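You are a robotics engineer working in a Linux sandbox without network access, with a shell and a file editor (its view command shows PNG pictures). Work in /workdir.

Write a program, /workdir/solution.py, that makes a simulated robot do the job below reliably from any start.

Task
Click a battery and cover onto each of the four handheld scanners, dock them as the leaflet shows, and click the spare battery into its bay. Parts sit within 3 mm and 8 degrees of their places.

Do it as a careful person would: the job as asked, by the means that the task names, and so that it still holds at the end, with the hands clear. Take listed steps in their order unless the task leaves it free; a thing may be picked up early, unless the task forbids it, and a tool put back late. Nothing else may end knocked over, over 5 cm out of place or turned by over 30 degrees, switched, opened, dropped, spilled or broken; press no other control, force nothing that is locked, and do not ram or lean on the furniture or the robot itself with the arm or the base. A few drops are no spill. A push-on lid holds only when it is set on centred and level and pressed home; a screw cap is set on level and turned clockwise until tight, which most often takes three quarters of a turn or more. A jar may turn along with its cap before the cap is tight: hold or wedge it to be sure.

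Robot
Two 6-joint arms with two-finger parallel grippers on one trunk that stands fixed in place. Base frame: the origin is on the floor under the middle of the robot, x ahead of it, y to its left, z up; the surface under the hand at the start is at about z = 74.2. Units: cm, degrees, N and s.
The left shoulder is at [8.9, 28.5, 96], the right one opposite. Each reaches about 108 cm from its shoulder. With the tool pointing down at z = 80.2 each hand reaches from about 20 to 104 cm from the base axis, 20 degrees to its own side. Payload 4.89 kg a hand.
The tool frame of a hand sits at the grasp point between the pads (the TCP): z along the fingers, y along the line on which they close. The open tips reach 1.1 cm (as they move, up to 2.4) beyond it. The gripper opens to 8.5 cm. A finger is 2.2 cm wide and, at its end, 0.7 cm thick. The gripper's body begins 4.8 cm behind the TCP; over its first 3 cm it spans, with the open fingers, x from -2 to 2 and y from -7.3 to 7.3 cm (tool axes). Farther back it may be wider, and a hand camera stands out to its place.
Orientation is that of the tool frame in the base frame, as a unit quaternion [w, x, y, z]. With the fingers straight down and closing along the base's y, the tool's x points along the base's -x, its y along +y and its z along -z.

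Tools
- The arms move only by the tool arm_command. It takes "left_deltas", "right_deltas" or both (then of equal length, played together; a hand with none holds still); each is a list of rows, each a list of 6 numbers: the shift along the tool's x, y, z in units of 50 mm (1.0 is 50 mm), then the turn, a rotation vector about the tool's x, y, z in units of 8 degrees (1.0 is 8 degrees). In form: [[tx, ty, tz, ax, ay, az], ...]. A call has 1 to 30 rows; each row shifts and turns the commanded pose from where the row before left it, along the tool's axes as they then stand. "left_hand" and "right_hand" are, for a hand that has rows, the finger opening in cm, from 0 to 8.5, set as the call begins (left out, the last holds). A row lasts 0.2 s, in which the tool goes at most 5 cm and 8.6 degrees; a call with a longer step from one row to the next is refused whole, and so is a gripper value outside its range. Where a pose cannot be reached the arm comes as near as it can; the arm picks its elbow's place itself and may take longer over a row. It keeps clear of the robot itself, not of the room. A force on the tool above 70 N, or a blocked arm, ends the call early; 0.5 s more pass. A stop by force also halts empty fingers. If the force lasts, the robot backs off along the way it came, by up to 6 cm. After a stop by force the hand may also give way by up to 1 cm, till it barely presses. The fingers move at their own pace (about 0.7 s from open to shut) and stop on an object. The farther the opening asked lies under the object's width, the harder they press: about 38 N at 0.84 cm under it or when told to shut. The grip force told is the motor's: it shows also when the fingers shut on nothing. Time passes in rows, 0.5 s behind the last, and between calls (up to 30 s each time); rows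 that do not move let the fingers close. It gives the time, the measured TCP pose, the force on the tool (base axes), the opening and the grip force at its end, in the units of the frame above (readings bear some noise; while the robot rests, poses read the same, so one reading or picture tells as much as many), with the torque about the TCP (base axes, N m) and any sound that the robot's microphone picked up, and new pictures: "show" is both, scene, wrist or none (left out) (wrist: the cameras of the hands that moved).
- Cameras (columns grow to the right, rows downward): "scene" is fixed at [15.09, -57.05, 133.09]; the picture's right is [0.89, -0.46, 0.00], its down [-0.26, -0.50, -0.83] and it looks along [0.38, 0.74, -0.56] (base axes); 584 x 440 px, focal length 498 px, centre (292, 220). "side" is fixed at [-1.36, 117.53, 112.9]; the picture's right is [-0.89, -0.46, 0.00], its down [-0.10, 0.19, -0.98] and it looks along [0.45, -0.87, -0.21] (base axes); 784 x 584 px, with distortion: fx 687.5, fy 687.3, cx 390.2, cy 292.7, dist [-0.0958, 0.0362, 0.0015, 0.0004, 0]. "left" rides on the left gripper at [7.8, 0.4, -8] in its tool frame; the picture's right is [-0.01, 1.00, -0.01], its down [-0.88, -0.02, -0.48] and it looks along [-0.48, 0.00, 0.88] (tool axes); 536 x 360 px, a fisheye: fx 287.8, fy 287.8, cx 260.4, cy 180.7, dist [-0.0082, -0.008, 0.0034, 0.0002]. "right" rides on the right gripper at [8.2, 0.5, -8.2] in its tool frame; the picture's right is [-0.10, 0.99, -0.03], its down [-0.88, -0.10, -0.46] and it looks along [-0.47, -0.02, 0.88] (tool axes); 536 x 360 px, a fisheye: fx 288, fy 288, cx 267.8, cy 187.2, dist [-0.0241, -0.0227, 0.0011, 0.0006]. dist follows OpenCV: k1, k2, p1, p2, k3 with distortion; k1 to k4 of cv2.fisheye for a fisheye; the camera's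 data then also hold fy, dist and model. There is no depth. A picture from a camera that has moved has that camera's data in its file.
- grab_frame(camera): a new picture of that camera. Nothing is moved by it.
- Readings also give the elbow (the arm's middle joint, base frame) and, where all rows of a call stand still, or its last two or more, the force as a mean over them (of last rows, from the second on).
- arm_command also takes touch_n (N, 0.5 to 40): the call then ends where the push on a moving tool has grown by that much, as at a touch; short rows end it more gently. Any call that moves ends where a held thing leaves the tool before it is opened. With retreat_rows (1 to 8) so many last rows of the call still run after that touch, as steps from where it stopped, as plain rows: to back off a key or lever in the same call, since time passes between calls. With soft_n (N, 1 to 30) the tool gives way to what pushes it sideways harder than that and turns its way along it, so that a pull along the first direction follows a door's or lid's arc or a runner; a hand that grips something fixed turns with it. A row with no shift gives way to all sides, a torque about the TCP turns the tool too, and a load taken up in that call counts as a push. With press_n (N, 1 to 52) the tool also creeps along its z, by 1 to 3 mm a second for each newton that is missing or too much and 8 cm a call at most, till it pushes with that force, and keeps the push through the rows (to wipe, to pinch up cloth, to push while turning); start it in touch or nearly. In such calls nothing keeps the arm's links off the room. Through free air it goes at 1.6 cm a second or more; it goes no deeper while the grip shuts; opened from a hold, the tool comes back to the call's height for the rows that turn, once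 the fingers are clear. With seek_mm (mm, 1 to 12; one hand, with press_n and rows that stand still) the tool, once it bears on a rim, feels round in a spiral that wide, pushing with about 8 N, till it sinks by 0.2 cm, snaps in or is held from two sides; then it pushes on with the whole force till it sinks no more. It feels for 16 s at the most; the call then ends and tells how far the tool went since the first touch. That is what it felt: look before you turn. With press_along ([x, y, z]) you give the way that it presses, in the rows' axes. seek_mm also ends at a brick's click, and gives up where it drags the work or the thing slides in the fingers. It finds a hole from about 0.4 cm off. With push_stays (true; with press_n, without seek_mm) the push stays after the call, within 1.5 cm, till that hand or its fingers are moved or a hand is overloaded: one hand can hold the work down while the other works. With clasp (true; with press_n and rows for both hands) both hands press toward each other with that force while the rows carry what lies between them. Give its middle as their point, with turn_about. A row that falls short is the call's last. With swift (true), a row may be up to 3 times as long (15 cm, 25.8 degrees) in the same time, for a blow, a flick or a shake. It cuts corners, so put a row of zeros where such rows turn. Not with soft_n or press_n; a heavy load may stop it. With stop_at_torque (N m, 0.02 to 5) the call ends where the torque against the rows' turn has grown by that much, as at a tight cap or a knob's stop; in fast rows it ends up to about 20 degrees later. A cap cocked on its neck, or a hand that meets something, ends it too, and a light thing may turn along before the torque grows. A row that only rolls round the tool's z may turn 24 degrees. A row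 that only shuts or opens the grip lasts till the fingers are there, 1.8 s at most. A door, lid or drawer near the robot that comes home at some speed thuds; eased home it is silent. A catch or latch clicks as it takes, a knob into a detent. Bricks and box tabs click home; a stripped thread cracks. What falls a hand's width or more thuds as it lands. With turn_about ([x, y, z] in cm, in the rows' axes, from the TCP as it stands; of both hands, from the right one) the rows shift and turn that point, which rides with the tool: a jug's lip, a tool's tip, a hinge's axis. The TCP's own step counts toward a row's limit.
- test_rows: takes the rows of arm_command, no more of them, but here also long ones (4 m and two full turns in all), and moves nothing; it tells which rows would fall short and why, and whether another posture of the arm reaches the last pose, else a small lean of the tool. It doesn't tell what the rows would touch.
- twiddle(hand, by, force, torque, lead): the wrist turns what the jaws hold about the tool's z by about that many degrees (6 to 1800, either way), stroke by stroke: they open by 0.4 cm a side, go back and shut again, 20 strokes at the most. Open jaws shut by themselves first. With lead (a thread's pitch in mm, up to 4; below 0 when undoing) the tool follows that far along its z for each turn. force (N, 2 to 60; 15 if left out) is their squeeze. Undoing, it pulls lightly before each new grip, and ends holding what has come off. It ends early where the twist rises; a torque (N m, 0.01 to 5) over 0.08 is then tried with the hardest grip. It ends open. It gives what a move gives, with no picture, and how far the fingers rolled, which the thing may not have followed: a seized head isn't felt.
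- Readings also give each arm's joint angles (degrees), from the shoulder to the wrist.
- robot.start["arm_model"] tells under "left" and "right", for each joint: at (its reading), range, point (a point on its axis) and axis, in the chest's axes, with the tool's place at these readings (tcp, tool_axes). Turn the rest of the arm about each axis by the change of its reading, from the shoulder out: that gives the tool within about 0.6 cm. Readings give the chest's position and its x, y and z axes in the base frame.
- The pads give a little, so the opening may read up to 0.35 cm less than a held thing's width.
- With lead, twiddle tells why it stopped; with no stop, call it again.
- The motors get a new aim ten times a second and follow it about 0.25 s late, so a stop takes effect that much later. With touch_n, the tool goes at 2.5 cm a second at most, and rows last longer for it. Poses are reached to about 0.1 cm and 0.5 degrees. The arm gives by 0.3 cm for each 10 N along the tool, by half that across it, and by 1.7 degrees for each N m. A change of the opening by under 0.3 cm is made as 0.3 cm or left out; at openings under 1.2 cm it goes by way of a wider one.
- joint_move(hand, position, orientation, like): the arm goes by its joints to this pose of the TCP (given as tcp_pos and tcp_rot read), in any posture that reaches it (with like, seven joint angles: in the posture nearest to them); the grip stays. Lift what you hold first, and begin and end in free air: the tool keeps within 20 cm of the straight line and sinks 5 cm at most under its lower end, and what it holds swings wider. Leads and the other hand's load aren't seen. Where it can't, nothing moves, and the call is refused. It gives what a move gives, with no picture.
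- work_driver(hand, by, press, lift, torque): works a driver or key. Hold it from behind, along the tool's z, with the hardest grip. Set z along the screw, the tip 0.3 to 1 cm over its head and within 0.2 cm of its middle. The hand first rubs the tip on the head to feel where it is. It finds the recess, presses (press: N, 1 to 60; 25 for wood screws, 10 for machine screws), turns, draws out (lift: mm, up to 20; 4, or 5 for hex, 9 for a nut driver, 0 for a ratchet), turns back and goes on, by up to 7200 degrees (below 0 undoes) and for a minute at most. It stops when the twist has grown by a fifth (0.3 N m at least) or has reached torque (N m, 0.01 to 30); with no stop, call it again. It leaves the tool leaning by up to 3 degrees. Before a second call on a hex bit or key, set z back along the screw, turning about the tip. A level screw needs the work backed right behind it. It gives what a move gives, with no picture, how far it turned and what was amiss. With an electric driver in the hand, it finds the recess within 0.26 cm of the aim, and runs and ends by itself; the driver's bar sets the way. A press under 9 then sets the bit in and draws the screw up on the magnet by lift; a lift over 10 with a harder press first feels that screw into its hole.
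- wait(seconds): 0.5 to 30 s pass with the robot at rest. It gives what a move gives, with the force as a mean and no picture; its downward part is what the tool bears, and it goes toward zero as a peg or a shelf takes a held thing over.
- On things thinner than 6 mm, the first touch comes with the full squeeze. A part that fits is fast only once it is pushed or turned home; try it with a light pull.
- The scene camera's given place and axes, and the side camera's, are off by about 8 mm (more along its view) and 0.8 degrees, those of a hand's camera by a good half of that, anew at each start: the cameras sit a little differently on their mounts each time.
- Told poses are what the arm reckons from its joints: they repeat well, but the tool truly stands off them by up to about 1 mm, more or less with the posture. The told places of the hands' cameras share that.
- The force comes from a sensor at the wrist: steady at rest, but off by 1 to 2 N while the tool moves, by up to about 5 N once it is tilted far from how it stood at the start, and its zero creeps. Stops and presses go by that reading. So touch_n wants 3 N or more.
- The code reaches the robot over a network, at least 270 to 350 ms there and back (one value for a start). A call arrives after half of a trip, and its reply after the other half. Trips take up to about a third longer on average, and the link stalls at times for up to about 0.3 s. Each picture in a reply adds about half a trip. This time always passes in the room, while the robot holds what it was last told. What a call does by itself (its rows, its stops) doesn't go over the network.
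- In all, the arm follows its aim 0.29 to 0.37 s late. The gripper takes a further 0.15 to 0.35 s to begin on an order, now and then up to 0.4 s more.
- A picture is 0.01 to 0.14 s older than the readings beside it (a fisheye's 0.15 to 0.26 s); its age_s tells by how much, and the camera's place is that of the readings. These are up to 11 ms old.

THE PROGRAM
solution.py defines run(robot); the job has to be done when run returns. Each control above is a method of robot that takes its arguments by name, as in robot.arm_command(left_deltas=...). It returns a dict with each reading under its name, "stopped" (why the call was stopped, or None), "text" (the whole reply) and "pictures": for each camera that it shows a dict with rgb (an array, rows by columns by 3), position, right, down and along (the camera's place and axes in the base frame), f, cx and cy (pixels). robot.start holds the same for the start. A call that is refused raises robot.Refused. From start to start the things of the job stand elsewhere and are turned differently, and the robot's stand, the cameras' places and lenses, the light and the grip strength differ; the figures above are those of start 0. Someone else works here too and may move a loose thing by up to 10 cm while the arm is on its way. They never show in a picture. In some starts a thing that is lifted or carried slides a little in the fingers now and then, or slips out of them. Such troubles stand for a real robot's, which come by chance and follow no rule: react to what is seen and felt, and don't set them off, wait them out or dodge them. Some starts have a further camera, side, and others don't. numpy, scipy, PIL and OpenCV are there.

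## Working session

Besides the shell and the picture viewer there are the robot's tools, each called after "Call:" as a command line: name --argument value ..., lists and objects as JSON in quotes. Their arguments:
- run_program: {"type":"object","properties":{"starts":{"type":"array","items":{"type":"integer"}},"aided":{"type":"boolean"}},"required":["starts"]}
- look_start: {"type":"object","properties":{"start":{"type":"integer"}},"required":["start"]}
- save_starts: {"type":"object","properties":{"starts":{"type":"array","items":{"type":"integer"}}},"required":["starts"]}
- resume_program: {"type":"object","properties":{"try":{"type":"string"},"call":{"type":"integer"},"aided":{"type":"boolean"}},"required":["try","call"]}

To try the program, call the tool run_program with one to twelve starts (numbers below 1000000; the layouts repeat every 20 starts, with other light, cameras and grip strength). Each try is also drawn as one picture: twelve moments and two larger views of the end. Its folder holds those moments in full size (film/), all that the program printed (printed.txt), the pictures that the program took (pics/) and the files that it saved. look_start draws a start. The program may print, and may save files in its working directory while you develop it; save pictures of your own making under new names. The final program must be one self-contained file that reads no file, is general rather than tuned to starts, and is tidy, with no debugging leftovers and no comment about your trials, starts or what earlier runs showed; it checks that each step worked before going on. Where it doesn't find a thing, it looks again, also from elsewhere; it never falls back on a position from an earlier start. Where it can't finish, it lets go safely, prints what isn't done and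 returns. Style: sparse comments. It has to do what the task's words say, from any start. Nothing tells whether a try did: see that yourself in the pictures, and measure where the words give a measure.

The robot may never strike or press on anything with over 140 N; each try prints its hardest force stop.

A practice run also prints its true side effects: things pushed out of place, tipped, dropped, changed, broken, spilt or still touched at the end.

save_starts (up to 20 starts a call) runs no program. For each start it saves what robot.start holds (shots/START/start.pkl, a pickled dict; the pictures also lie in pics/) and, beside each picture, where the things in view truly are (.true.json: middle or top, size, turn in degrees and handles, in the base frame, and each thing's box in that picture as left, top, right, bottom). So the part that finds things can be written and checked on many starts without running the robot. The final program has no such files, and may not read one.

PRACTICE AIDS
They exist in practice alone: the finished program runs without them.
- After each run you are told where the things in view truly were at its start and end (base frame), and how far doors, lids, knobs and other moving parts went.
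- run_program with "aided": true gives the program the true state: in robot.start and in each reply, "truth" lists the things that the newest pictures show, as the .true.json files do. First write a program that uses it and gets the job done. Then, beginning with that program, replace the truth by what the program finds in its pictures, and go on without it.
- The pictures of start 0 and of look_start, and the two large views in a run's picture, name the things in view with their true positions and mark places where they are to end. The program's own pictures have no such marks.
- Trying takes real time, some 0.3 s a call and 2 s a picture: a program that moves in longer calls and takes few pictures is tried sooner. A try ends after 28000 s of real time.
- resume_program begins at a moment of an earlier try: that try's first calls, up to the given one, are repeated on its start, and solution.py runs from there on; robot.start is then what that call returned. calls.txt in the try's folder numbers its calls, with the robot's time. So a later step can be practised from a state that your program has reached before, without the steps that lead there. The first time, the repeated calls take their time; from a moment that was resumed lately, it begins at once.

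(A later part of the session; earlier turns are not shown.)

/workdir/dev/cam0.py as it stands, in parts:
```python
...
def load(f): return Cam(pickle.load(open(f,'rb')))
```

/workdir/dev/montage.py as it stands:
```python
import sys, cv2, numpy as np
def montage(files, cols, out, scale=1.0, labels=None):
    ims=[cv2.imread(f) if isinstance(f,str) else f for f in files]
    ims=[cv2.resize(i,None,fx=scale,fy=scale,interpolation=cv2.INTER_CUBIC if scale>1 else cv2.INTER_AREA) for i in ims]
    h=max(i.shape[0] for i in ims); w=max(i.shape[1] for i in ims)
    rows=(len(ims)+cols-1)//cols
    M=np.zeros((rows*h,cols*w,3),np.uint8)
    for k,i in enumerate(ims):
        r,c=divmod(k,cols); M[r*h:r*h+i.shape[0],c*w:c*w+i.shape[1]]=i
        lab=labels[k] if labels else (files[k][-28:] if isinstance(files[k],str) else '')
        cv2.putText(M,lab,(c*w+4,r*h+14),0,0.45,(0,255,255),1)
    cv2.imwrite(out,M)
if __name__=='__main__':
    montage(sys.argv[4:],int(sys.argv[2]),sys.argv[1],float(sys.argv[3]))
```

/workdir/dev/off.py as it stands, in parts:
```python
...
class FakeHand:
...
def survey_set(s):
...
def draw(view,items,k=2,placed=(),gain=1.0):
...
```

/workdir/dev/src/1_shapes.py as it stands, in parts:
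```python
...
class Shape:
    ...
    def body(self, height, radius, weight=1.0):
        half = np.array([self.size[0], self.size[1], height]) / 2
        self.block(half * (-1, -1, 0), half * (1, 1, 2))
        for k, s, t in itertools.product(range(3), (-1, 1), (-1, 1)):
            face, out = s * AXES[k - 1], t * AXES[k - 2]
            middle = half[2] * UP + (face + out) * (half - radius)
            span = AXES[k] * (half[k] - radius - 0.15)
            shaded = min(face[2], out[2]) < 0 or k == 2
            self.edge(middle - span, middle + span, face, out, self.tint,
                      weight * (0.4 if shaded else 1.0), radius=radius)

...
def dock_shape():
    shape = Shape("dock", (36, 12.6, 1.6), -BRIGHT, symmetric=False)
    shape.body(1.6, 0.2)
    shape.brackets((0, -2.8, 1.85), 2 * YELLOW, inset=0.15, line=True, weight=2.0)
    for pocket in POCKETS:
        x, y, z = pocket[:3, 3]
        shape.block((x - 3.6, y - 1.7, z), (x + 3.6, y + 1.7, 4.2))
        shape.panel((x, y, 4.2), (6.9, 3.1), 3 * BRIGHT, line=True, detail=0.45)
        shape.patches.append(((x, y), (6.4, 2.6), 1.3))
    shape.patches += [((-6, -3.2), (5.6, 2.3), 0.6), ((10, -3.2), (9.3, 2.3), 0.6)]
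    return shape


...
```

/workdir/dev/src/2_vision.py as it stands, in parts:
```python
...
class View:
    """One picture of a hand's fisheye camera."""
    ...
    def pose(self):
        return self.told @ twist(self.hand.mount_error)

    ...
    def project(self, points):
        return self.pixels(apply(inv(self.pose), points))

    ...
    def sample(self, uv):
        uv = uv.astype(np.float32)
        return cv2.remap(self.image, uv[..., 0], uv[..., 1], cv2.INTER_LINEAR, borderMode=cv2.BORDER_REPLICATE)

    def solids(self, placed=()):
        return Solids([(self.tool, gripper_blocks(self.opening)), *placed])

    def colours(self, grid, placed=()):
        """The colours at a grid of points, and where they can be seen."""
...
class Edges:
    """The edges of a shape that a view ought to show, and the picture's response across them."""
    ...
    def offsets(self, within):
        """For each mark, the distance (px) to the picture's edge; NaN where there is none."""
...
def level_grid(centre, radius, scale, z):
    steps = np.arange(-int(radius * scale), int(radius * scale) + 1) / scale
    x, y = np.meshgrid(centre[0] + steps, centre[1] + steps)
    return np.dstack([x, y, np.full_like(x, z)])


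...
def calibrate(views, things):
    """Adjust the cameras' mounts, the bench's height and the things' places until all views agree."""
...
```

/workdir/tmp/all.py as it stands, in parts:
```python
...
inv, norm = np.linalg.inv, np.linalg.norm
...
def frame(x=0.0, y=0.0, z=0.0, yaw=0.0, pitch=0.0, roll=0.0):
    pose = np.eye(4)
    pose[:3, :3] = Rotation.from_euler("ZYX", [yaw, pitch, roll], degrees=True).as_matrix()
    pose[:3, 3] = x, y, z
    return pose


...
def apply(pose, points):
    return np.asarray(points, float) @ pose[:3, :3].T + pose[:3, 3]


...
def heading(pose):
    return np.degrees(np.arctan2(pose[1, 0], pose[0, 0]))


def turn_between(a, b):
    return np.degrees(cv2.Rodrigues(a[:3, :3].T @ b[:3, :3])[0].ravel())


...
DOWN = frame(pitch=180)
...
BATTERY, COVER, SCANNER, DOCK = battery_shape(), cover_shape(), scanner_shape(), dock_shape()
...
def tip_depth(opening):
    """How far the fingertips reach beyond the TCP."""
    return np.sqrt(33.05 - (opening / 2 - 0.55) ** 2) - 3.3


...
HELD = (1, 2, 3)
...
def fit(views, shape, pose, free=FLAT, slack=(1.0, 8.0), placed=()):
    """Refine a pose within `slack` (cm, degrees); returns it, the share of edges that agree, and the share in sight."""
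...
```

```bash
cd /workdir/dev && cat > t4.py <<'E'
from off import *
import collections
C={}; 
for f in glob.glob('../tmp/calib_*.pkl'): C.update(pickle.load(open(f,'rb')))
G=collections.defaultdict(list)
for s in range(100,120):
    V,T,bench,H=survey_set(s)
    for h,m in zip(H.values(),C[s][0]): h.mount_error=m
    P=[frame(z=0.0)@p for p in C[s][1]]
    for n in [h+str(i) for h in 'lr' for i in (3,4,5,6)]:
        v=V[n]
        for (sh,_),p in zip(T,P):
            placed=[(q,o.blocks[q is p:]) for (o,_),q in zip(T,P)]
            p2,sup,shown=fit([v],sh,p,slack=(0.3,1),placed=placed)
            if shown<0.6 or sup<0.6: continue
            e=Edges(v,sh,p,v.solids(placed),0)
            if e.scale<9: continue
            M=np.array(sh.marks); o=e.offsets(2)
            for pt,sl,d in zip(e.points,e.slopes,o):
                m=M[np.argmin(norm(M[:,:3]-pt,axis=1))]; al=m[3:6]; c=m[:3]-al*(m[:3]@al)
                k=np.argmax(abs(al)); sg=np.array([np.sign(c[0]) or 1,np.sign(c[1]) or 1,1])
                if sh.symmetric: key=(sh.name,k,*abs(c).round(2))
                elif sh is SCANNER: key=(sh.name,k,abs(c[0]).round(2),*c[1:].round(2)); sg[1]=1
                else:
                    sg[1]=1; key=(sh.name,k,abs(c[0]).round(2),*c[1:].round(2))
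                G[key].append([*(sl[:3]*sg),d])
for key in sorted(G):
    a=np.array(G[key]); ok=np.isfinite(a[:,3]); k=key[1]; cols=[i for i in range(3) if i!=k]
    if ok.sum()<150: continue
    A=a[ok][:,cols]; b=a[ok,3]; w=np.ones(len(b))
    for _ in range(5):
        x=np.linalg.lstsq(A*w[:,None],b*w,rcond=None)[0]; w=1/np.sqrt(1+((b-A@x)/0.7)**2)
    print(key[0],'along','xyz'[k],np.array(key[2:]),len(a),'hit',round(ok.mean(),2),dict(zip(['xyz'[c] for c in cols],x.round(3).tolist())),'medpx',np.median(b).round(2),'mad',np.median(abs(b-A@x)).round(2))
E
python3 t4.py
```

```text
battery along x [0.   0.3  1.32] 238 hit 1.0 {'y': -0.015, 'z': 0.019} medpx -0.13 mad 0.17
battery along x [0.   1.5  1.32] 230 hit 1.0 {'y': 0.021, 'z': 0.018} medpx -0.19 mad 0.18
battery along x [0.   2.1  1.32] 228 hit 1.0 {'y': -0.011, 'z': 0.017} medpx -0.09 mad 0.17
battery along x [0.   2.75 1.25] 160 hit 1.0 {'y': 0.022, 'z': -0.052} medpx -0.01 mad 0.17
battery along y [1.4  0.   1.32] 276 hit 1.0 {'x': -0.013, 'z': 0.025} medpx -0.05 mad 0.27
battery along y [1.75 0.   1.25] 277 hit 1.0 {'x': 0.007, 'z': 0.025} medpx 0.15 mad 0.24
dock along x [ 0.  -6.1  0.2] 173 hit 1.0 {'y': 0.052, 'z': 0.286} medpx -0.9 mad 0.18
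dock along x [0.   1.85 4.2 ] 674 hit 1.0 {'y': 0.004, 'z': 0.038} medpx -0.1 mad 0.15
dock along x [0.   4.95 4.2 ] 632 hit 0.94 {'y': 0.031, 'z': 0.312} medpx 1.61 mad 0.24
dock along y [0.95 0.   4.2 ] 192 hit 0.96 {'x': 0.025, 'z': 0.106} medpx -0.24 mad 0.16
dock along y [7.85 0.   4.2 ] 154 hit 0.98 {'x': -0.025, 'z': 0.093} medpx -0.05 mad 0.21
dock along y [17.8 -0.   1.4] 207 hit 0.98 {'x': 0.019, 'z': -0.238} medpx -0.89 mad 0.28
scanner along x [ 0.   -7.05  0.3 ] 544 hit 0.87 {'y': 0.011, 'z': 0.884} medpx -1.22 mad 0.31
scanner along x [ 0.   -7.05  1.58] 2008 hit 1.0 {'y': 0.002, 'z': -0.06} medpx -0.23 mad 0.15
scanner along x [ 0.   -2.45  2.1 ] 1071 hit 1.0 {'y': -0.046, 'z': -0.048} medpx 0.34 mad 0.21
scanner along x [0.   3.75 2.1 ] 1082 hit 1.0 {'y': -0.084, 'z': 0.073} medpx -0.77 mad 0.22
scanner along x [0.   5.05 1.9 ] 2162 hit 1.0 {'y': -0.019, 'z': -0.022} medpx 0.21 mad 0.13
scanner along x [0.   6.85 1.9 ] 2156 hit 1.0 {'y': 0.023, 'z': -0.032} medpx 0.14 mad 0.14
scanner along x [0.   7.05 0.3 ] 699 hit 0.99 {'y': 0.024, 'z': 1.334} medpx -0.32 mad 0.14
scanner along x [0.   7.05 1.58] 1987 hit 1.0 {'y': 0.009, 'z': 0.037} medpx 0.19 mad 0.14
scanner along y [2.1 0.  1.9] 1611 hit 1.0 {'x': -0.027, 'z': -0.015} medpx -0.25 mad 0.16
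scanner along y [ 2.1 -0.   2.1] 2141 hit 1.0 {'x': -0.028, 'z': 0.038} medpx -0.2 mad 0.29
scanner along y [ 2.5 -0.   0.3] 3512 hit 0.96 {'x': -0.071, 'z': 0.206} medpx -0.99 mad 0.3
scanner along y [ 2.5  -0.    1.58] 6016 hit 1.0 {'x': -0.034, 'z': -0.029} medpx -0.39 mad 0.18
scanner along z [ 2.5  -7.05  0.  ] 443 hit 1.0 {'x': -0.082, 'y': 0.05} medpx -0.87 mad 0.22
scanner along z [2.5  7.05 0.  ] 492 hit 1.0 {'x': -0.092, 'y': -0.018} medpx -0.66 mad 0.22
```

```bash
cd /workdir/dev && cat > t5.py <<'E'
from off import *
H=FakeHand('left'); x=np.load('../tmp/he11.npy'); H.mount_error=x
def V(f,op=8.5,H=H):
    p=pickle.load(open('../runs/'+f+'.pkl','rb')); T=np.eye(4); T[:3,3],T[:3,:3]=p['tcp']; return View(p,H,T,op)
Z=74.8; ims=[]
for f in ('d05','d09'):
    v=V('004_start11/'+f); p0=frame(69.1,14.1,Z,-86.5); pl=[(p0,DOCK.blocks[1:])]
    p,s,sh=fit([v],DOCK,p0,placed=pl); print(f,s,sh,(p-p0)[:3,3],heading(p)); ims.append(draw(v,[(DOCK,p)],placed=pl,gain=1.6))
for f,shape,op in (('bat3',BATTERY,3.6),('cov3',COVER,4.76)):
    v=V('005_start11/'+f,op); g=frame(z=0.35+tip_depth(shape.size[0]),yaw=90)@DOWN
    p0=v.tool@inv(g); p,s,sh=fit([v],shape,p0,free=HELD,slack=(0.8,10)); print(f,s,sh,(inv(p0)@p)[:3,3],turn_between(p0,p))
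    q,s,sh=fit([v],SCANNER,frame(47.4,24,Z,-97),placed=[(p,shape.blocks)]); print(s,sh,q[:3,3],heading(q))
    im=draw(v,[(shape,p)],gain=1.6); im2=draw(v,[(SCANNER,q)],placed=[(p,shape.blocks)],gain=1.6); base=draw(v,[],gain=1.6)
    ims.append(np.where((im!=base).any(2,keepdims=True),im,im2))
montage(ims,2,'../tmp/m1.png',0.9,list('abcd'))
E
python3 t5.py
```

```text
d05 0.831275720164609 0.9204545454545454 [-0.  -0.1  0. ] -86.53806401419963
d09 0.8870967741935484 0.7045454545454546 [-0.01 -0.1   0.  ] -86.55462086718558
bat3 1.0 1.0 [ 0.    0.11 -0.01] [-0.04 -0.    0.  ]
0.9719101123595504 0.3973214285714286 [47.41 24.   74.8 ] -97.13465493231305
cov3 0.806646525679758 0.9851190476190478 [0.   0.03 0.09] [-0.22  0.   -0.  ]
0.965034965034965 0.3191964285714286 [47.67 24.09 74.8 ] -97.13655383635833
```

View /workdir/tmp/m1.png

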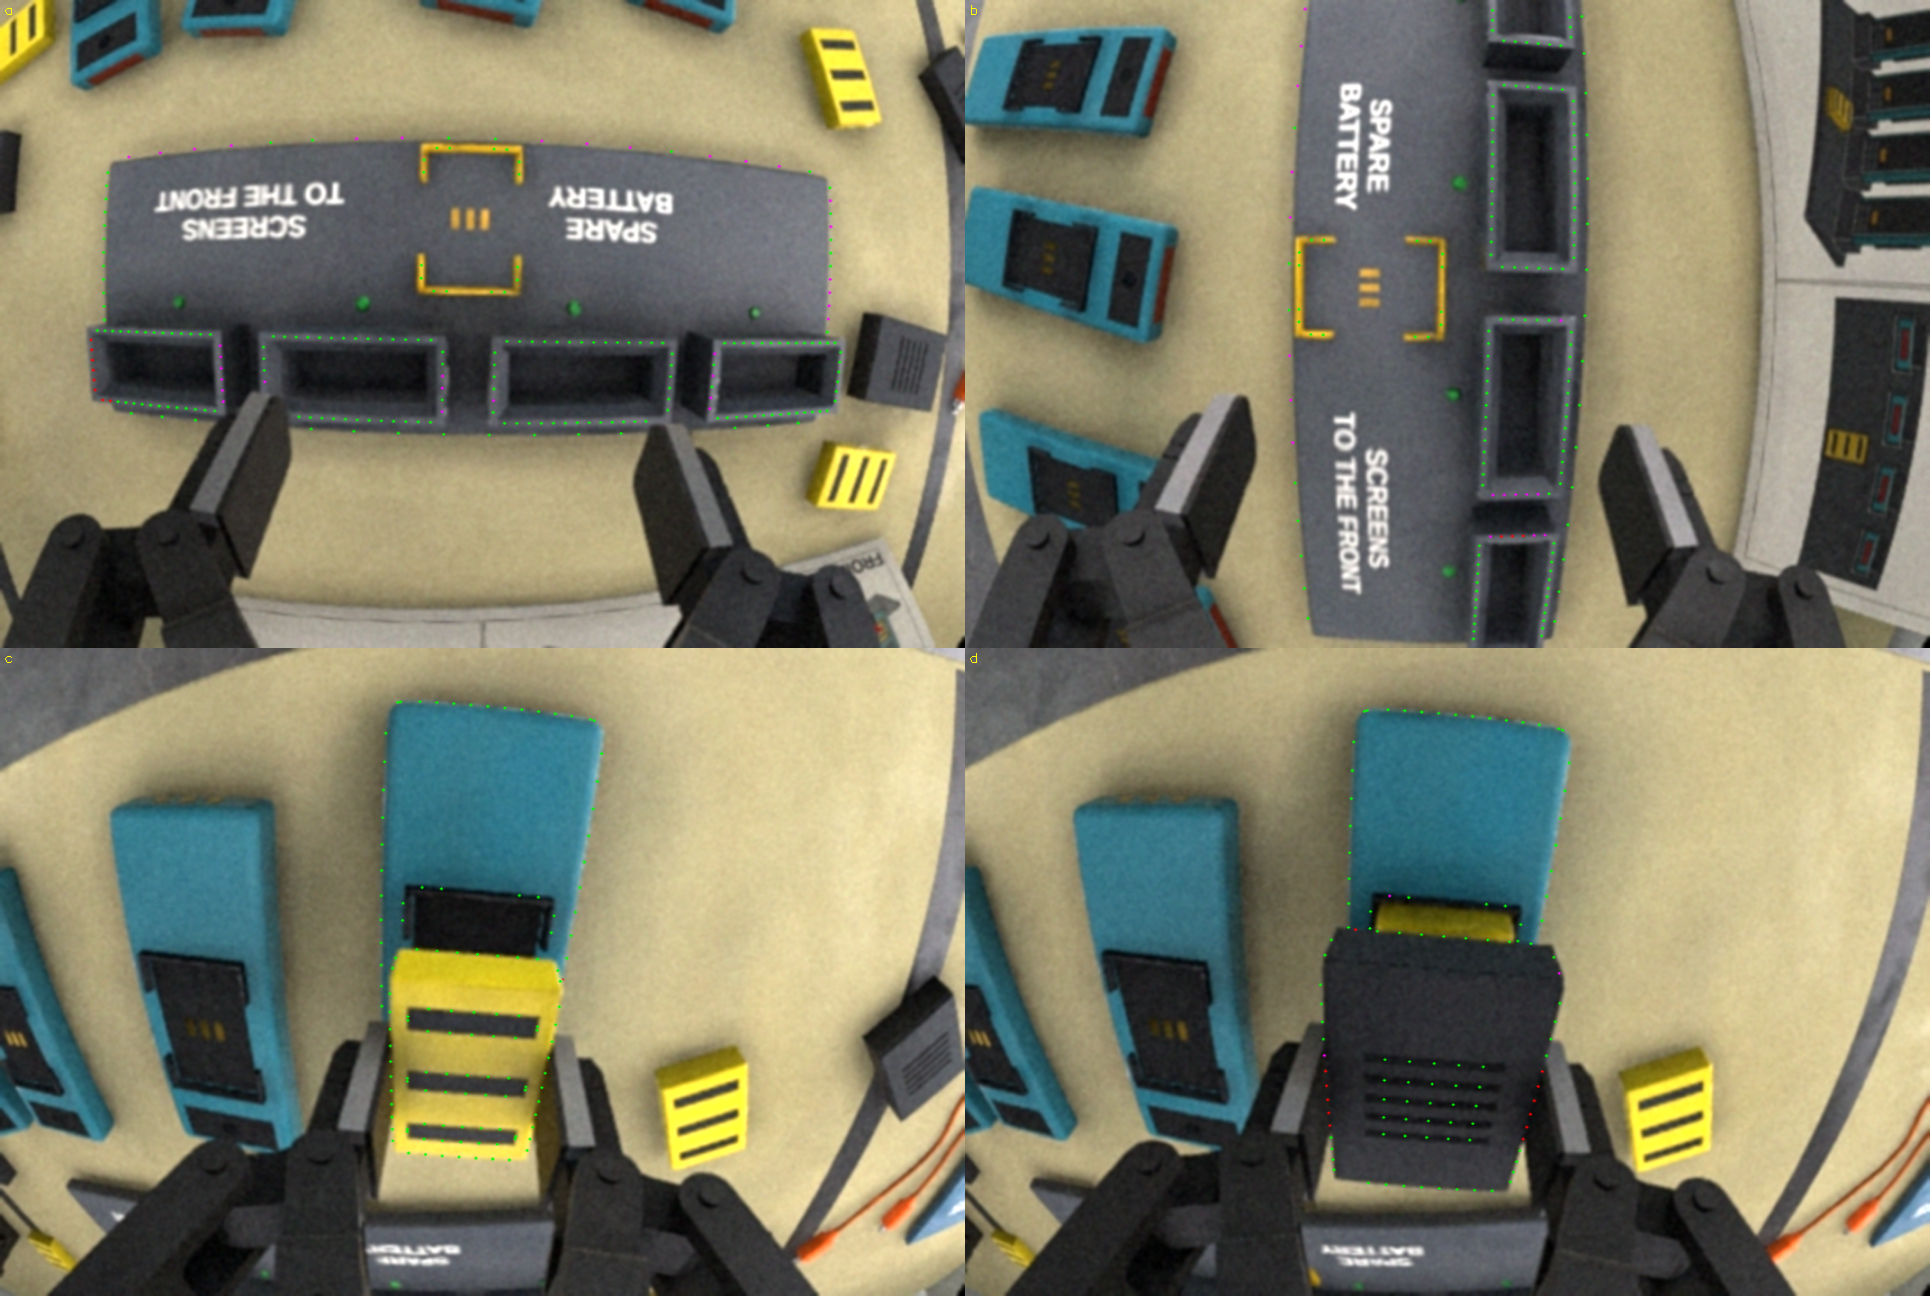

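```bash
cd /workdir/dev && sed -i 's/shape.body(1.6, 0.2)/shape.body(1.6, 0.5)/; s/(0.4 if shaded else 1.0)/(0.25 if shaded else 1.0)/' src/1_shapes.py && cat > t6.py <<'E'
from off import *
C={}; 
for f in glob.glob('../tmp/calib_*.pkl'): C.update(pickle.load(open(f,'rb')))
ims=[]; ims2=[]
for s in range(100,120):
    V,T,bench,H=survey_set(s)
    for h,m in zip(H.values(),C[s][0]): h.mount_error=m
    P=C[s][1]; bench=P[0][2,3]; D=[p for (sh,_),p in zip(T,P) if sh is DOCK][0]
    grid=level_grid(D[:2,3],52,2,bench); placed=[(p,sh.blocks) for (sh,_),p in zip(T,P)]
    best=np.zeros(grid.shape[:2]); img=np.zeros(grid.shape)
    near=abs(apply(inv(D),grid))[...,:2]; near=(near<(28,12)).all(-1)
    for n in ('l0','l1','r0','r1'):
        v=V[n]; c,seen=v.colours(grid,placed)
        ref=np.median(c[seen&near],0); q=seen/norm(grid-v.pose[:3,3],axis=2)
        m=q>best; img[m]=(c/ref)[m]; best[m]=q[m]
    o=lambda a:a.transpose(1,0,2)[::-1,::-1][:180]
    L=np.log(img+0.08); blue=L[...,2]-(L[...,0]+L[...,1])/2; red=L[...,0]-L[...,1]
    ims.append(np.vstack([o(np.clip(img[...,::-1]*140,0,255)),o(np.clip(np.dstack([128+400*blue,128+0*red,128+400*red]),0,255)*(best>0)[...,None])]).astype(np.uint8))
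montage(ims,7,'../tmp/m1.png',1.4,[str(s) for s in range(100,120)])
E
python3 t6.py
```

```text
(no output)
```

View /workdir/tmp/m1.png

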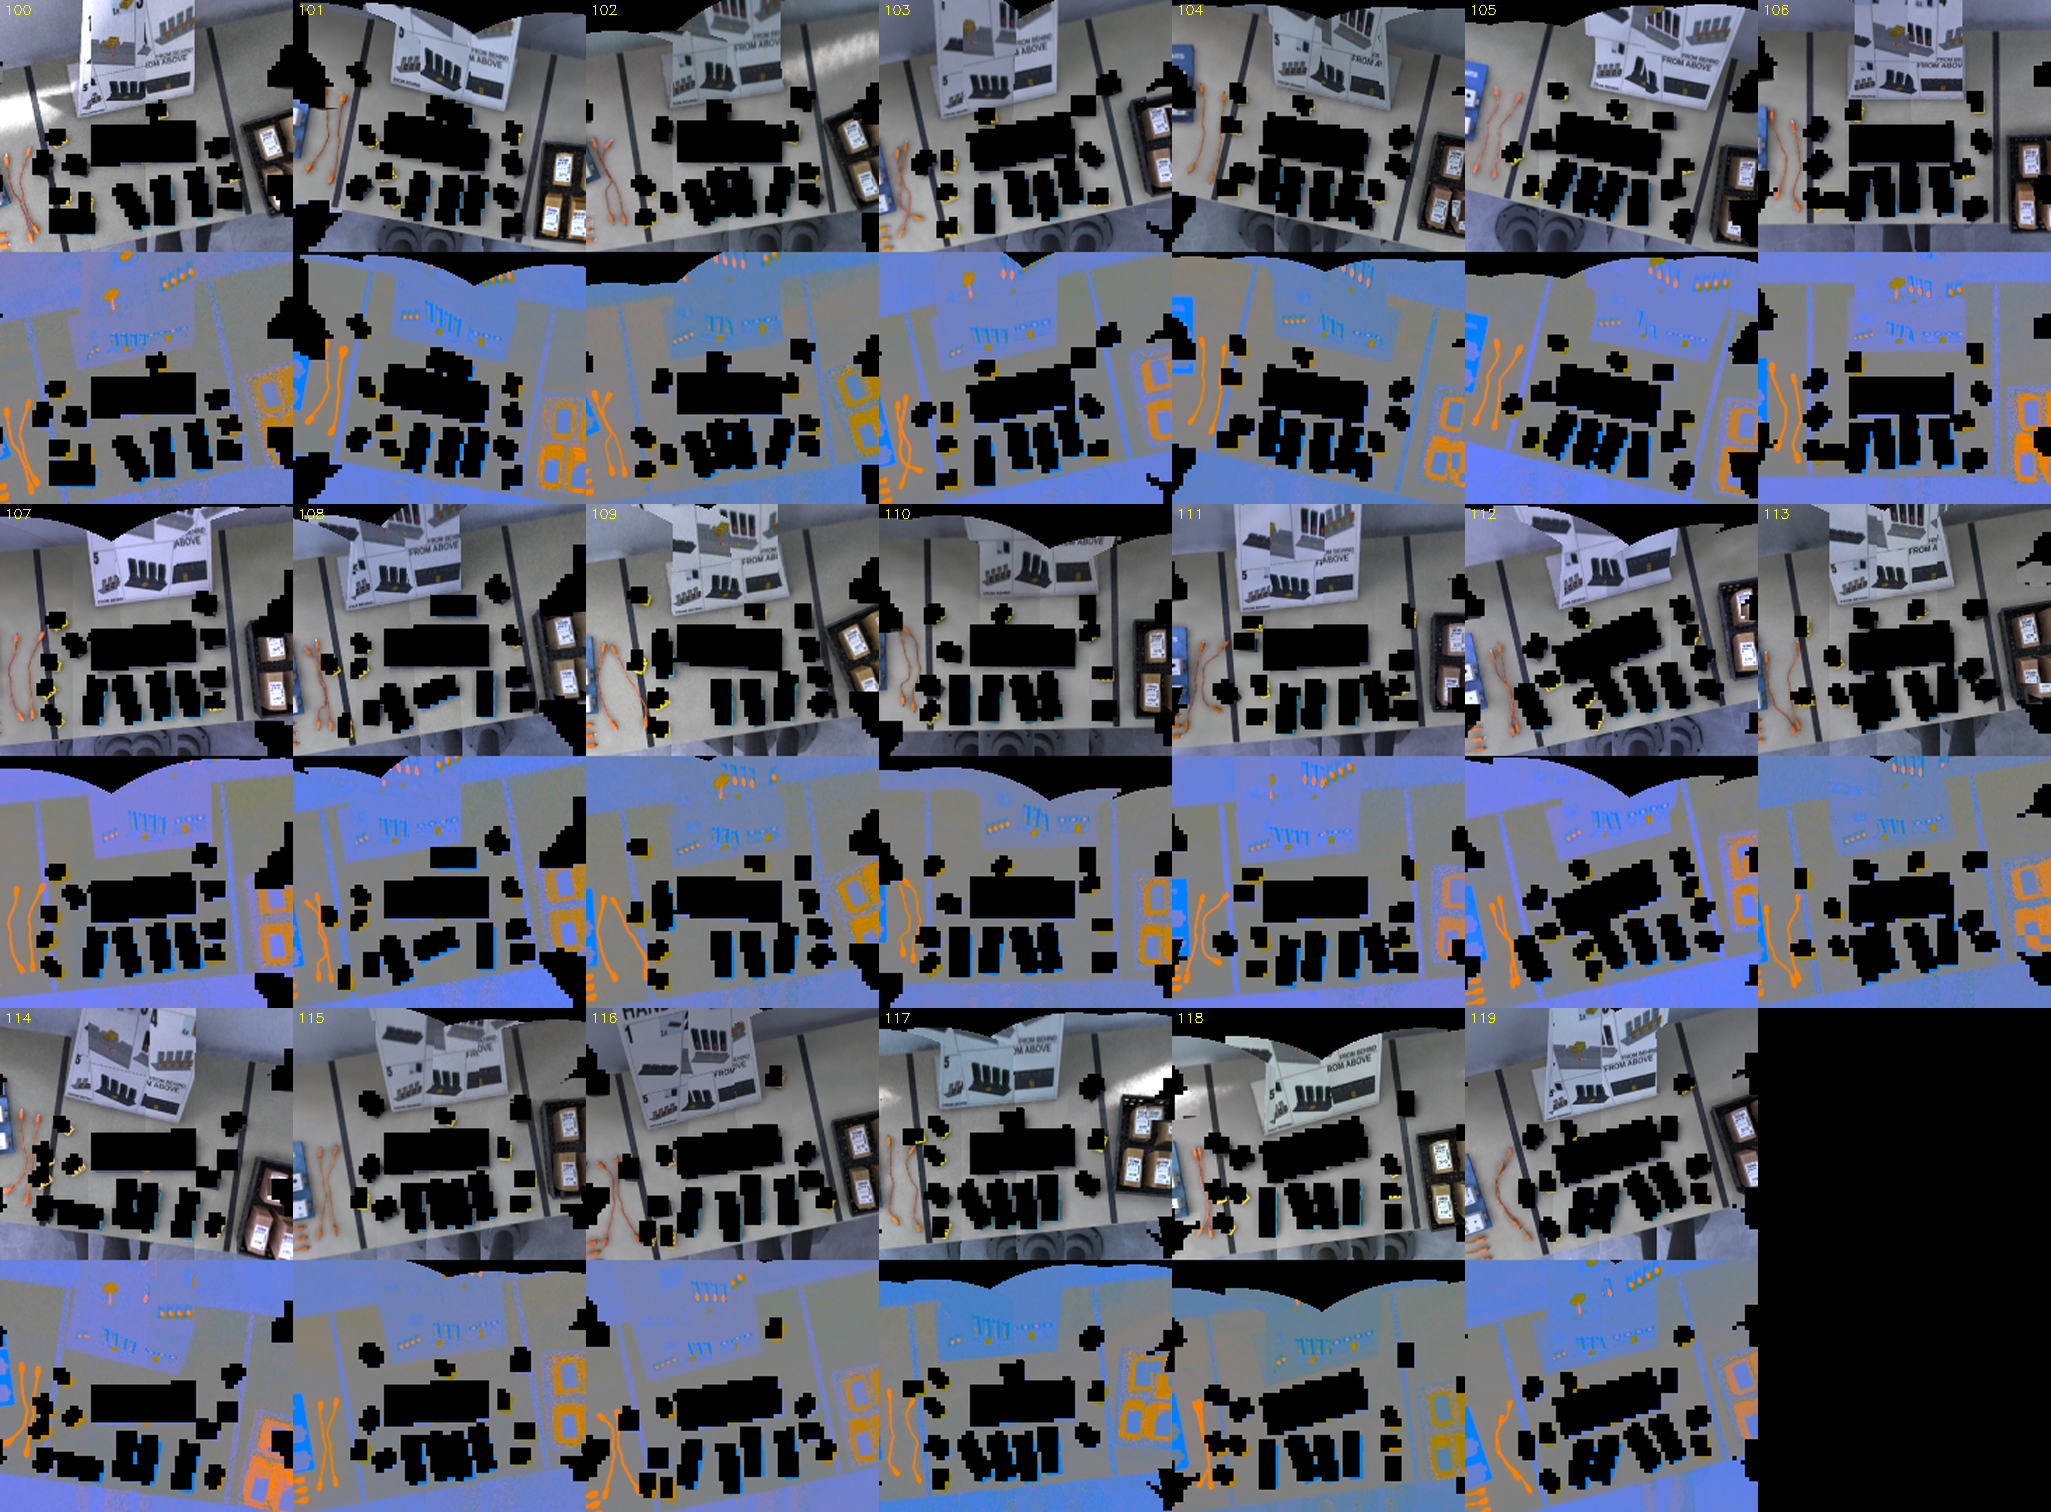

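```bash
cd /workdir && grep -E "^(touch|press|grip|rest|bat[0-9]|cov[0-9])" runs/005_start11/printed.txt | sed -E 's/left_//g; s/; tcp_rot[^;]*//; s/; torque[^;]*//; s/; joint angles[^;]*//; s/clock[^;]*;//; s/\| stopped.*//; s/stopped in row ([0-9]+).*/row \1/' | cut -c1-230; cd dev; cat > t7.py <<'E'
from off import *
H=FakeHand('right')
def V(f,op=8.5,H=H):
    p=pickle.load(open('../runs/'+f+'.pkl','rb')); T=np.eye(4); T[:3,3],T[:3,:3]=p['tcp']; return View(p,H,T,op)
ims=[]
GB=np.eye(4); GB[:3,:3]=np.array([[0,0,-1.],[1,0,0],[0,-1,0]]).T; GB[:3,3]=0,6.2,0.93
for f in ('b0','b5','b7'):
    v=V('007_start11/'+f,5.6); im=draw(v,[],k=3,gain=1.8)
    ims.append(im[350:1080,480:1180])
montage(ims,3,'../tmp/m1.png',0.9,list('abcd'))
E
python3 t7.py
```

```text
bat0 [('battery', [45.2, 35.3, 75.5], 0.0, 0)]
grip |  tcp_pos: [45.21, 35.27, 77.51] ; wrist_force: [0.6, 0.1, 2.3] ; mean force: [0.04, -0.22, 1.74] ; opening: 3.6 ; grip_force: 72.9 
bat1 [('battery', [45.2, 35.3, 75.5], 0.0, 0)]
bat2 [('battery', [45.1, 35.3, 80.4], 0.0, 0)]
bat3 [('scanner', [47.4, 24.0, 75.9], -97.0, 0), ('battery', [48.0, 24.0, 80.4], -97.0, 0)]
bat4 [('scanner', [47.4, 24.0, 75.9], -97.0, 0), ('battery', [48.1, 24.0, 78.2], -97.0, 0)]
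touch |  tcp_pos: [48.07, 23.89, 79.47] ; wrist_force: [0.0, -0.3, 1.1] ; opening: 3.6 ; grip_force: 73.6 ; row 6
bat5 [('scanner', [47.5, 24.0, 75.9], -97.0, 0), ('battery', [48.0, 23.9, 77.4], -97.0, 0)]
press 10 |  tcp_pos: [48.11, 23.91, 79.45] ; wrist_force: [0.1, -1.0, 8.3] ; mean force: [-0.58, -0.45, 8.08] ; opening: 3.6 ; grip_force: 73.6 
press 20 |  tcp_pos: [48.16, 23.93, 79.35] ; wrist_force: [0.1, 0.2, 17.7] ; mean force: [-0.98, 0.59, 16.55] ; opening: 3.6 ; grip_force: 73.2 ; heard: snap 
press 30 |  tcp_pos: [48.16, 23.93, 79.35] ; wrist_force: [-2.5, 1.2, 29.1] ; mean force: [-2.31, 1.41, 27.81] ; opening: 3.6 ; grip_force: 74.1 
press 40 |  tcp_pos: [48.16, 23.93, 79.35] ; wrist_force: [-5.0, 2.0, 39.8] ; mean force: [-4.48, 1.98, 37.66] ; opening: 3.6 ; grip_force: 73.4 
press 50 |  tcp_pos: [48.17, 23.93, 79.34] ; wrist_force: [-6.8, 2.5, 48.1] ; mean force: [-6.7, 2.52, 47.7] ; opening: 3.6 ; grip_force: 72.6 
bat6 [('scanner', [47.5, 24.0, 75.9], -97.0, 0), ('battery', [48.1, 24.0, 77.3], -97.0, 0)]
rest |  tcp_pos: [48.17, 23.93, 79.34] ; wrist_force: [-6.7, 2.4, 48.0] ; mean force: [-6.68, 2.46, 48.17] ; opening: 3.6 ; grip_force: 73.5 
bat7 [('scanner', [47.6, 24.1, 75.9], -97.0, 0), ('battery', [48.2, 24.0, 77.3], -97.0, 0)]
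cov0 [('y cover', [53.5, 45.5, 75.7], 132.0, 0)]
grip |  tcp_pos: [53.51, 45.54, 77.31] ; wrist_force: [-0.3, -0.6, 0.2] ; mean force: [0.05, -0.32, 0.24] ; opening: 4.76 ; grip_force: 74.1 
cov1 [('y cover', [53.5, 45.6, 75.7], 132.0, 0)]
cov2 [('y cover', [53.5, 45.6, 80.7], 132.0, 0)]
cov3 [('scanner', [47.6, 24.1, 75.9], -97.0, 0), ('battery', [48.2, 24.0, 77.3], -97.0, 0), ('y cover', [48.0, 24.0, 80.7], 83.0, 0)]
cov4 [('scanner', [47.6, 24.1, 75.9], -97.0, 0), ('battery', [48.2, 24.0, 77.3], -97.0, 0), ('y cover', [48.0, 24.0, 79.5], 83.0, 0)]
touch |  tcp_pos: [48.09, 23.88, 79.43] ; wrist_force: [0.3, 0.4, -0.7] ; opening: 4.76 ; grip_force: 74.0 ; row 11
cov5 [('scanner', [47.4, 24.0, 75.9], -97.0, 0), ('battery', [48.0, 23.9, 77.3], -97.0, 0), ('y cover', [48.1, 23.9, 77.8], 83.0, 0)]
press 10 |  tcp_pos: [48.08, 23.88, 79.21] ; wrist_force: [-0.8, 0.8, 9.1] ; mean force: [0.16, 0.02, 8.19] ; opening: 4.76 ; grip_force: 73.7 
press 20 |  tcp_pos: [48.15, 23.9, 79.11] ; wrist_force: [-2.8, 1.5, 19.3] ; mean force: [-1.78, 0.78, 16.68] ; opening: 4.76 ; grip_force: 73.8 ; heard: snap 
press 30 |  tcp_pos: [48.2, 23.87, 79.11] ; wrist_force: [1.7, 1.0, 25.3] ; mean force: [-1.69, 1.8, 28.12] ; opening: 4.76 ; grip_force: 74.2 
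press 40 |  tcp_pos: [48.23, 23.86, 79.11] ; wrist_force: [-4.3, 0.0, 41.0] ; mean force: [-2.34, 0.99, 38.44] ; opening: 4.76 ; grip_force: 74.1 
press 50 |  tcp_pos: [48.28, 23.85, 79.1] ; wrist_force: [-9.1, 1.1, 59.3] ; mean force: [-3.14, 0.16, 48.33] ; opening: 4.76 ; grip_force: 74.3 
cov6 [('scanner', [47.7, 24.0, 75.9], -97.0, 0), ('battery', [48.3, 23.9, 77.3], -97.0, 0), ('y cover', [48.3, 23.9, 77.5], 83.0, 0)]
rest |  tcp_pos: [48.3, 23.86, 79.12] ; wrist_force: [4.4, -0.8, 42.0] ; mean force: [-2.79, 0.09, 50.09] ; opening: 4.76 ; grip_force: 73.7 
cov7 [('scanner', [47.8, 24.1, 75.9], -97.0, 0), ('battery', [48.4, 24.0, 77.3], -97.0, 0), ('y cover', [48.4, 24.0, 77.5], 83.0, 0)]
```

View /workdir/tmp/m1.png

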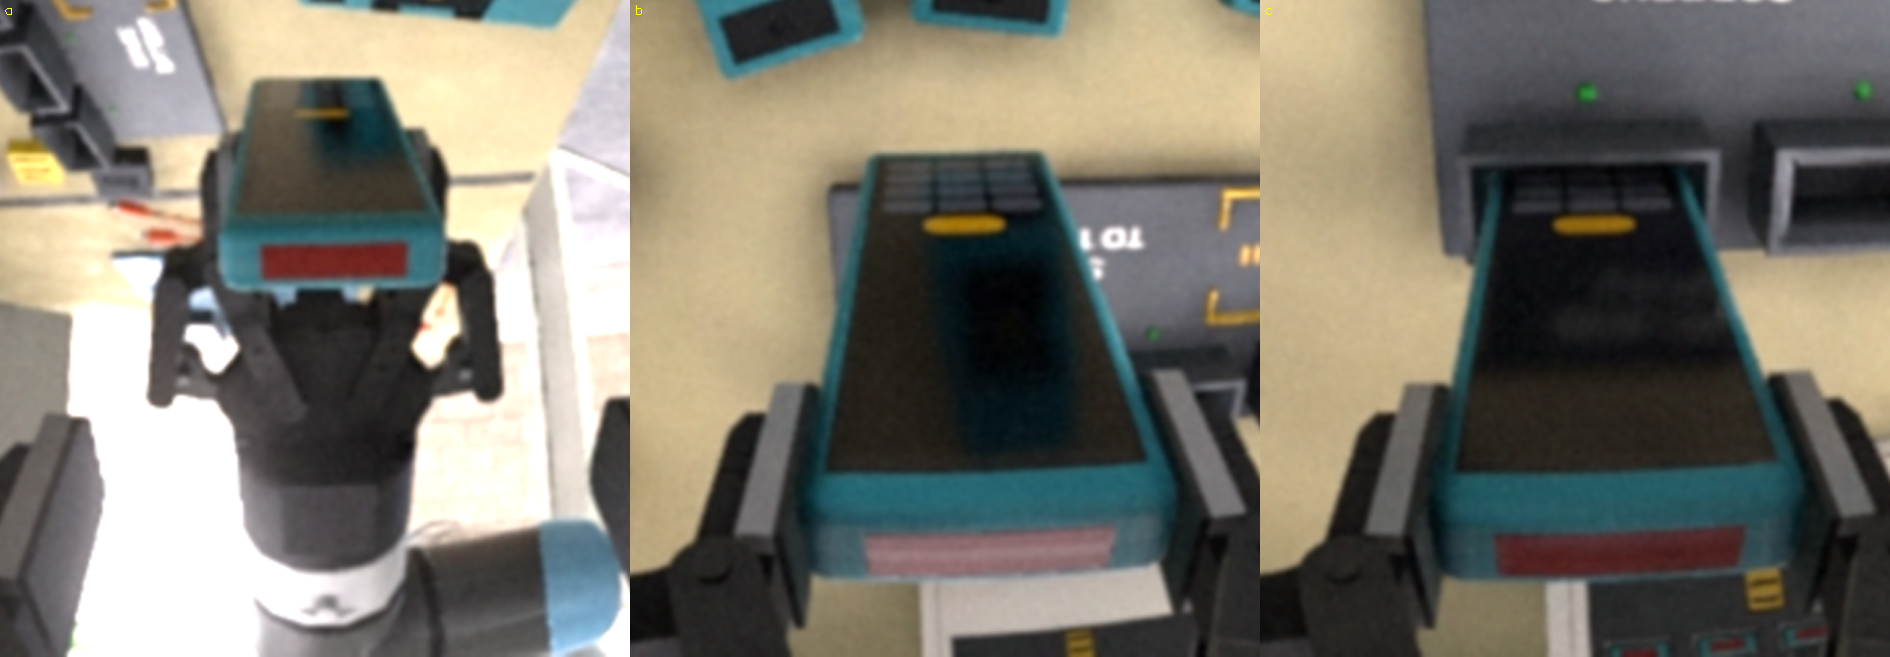

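```bash
cd /workdir/dev && cat > t7.py <<'E'
from off import *
H=FakeHand('right')
def V(f,op=8.5,H=H):
    p=pickle.load(open('../runs/'+f+'.pkl','rb')); T=np.eye(4); T[:3,3],T[:3,:3]=p['tcp']; return View(p,H,T,op)
class Th:
    def __init__(s,shape,pose): s.shape=shape; s.pose=pose
Z=74.8
things=[Th(DOCK,frame(69.1,14.1,Z,-86.5))]+[Th(SCANNER,frame(x,y,Z,a)) for x,y,a in((49.1,14.4,-99),(50.1,2.0,-94),(51.8,-7.8,-71))]+[Th(BATTERY,frame(x,y,Z,a)) for x,y,a in((55.5,33.5,107),(55.3,-15.3,-156),(79.7,-19,-93),(77.7,36.8,-7))]
print(calibrate([V('007_start11/'+f,5.6) for f in('b0','b4','b5','b6','b7','bA')],things),H.mount_error,things[0].pose[:3,3])
GB=np.eye(4); GB[:3,:3]=np.array([[0,0,-1.],[1,0,0],[0,-1,0]]).T; GB[:3,3]=0,6.2,0.93
ims=[]
for f in('b5','b7'):
    v=V('007_start11/'+f,5.6); p=v.tool@inv(GB); k=50
    xs=np.arange(-3.5,3.5,1/k); ys=np.arange(8,-8,-1/k); X,Y=np.meshgrid(xs,ys)
    a=v.sample(v.project(apply(p,np.dstack([X,Y,0*X]))))
    X,Zz=np.meshgrid(xs,np.arange(2.5,-0.5,-1/k)); b=v.sample(v.project(apply(p,np.dstack([X,0*X+7.35,Zz]))))
    im=np.clip(np.vstack([b,a])[...,::-1]*1.8,0,255).astype(np.uint8).copy()
    for y in range(-7,8): cv2.line(im,(0,150+(8-y)*k),(350,150+(8-y)*k),(255,255,255),1); cv2.putText(im,str(y),(0,148+(8-y)*k),0,0.4,(0,0,255))
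    for z in range(3): cv2.line(im,(0,int((2.5-z)*k)),(350,int((2.5-z)*k)),(255,255,255),1)
    for x in range(-3,4): cv2.line(im,(int((x+3.5)*k),0),(int((x+3.5)*k),950),(255,255,255),1)
    ims.append(im)
montage(ims,3,'../tmp/m1.png',1,list('  '))
E
python3 t7.py
```

```text
0.31121466117233854 [ 0.13 -0.35 -0.02 -0.01  0.01  0.01] [68.94 14.16 74.45]
```

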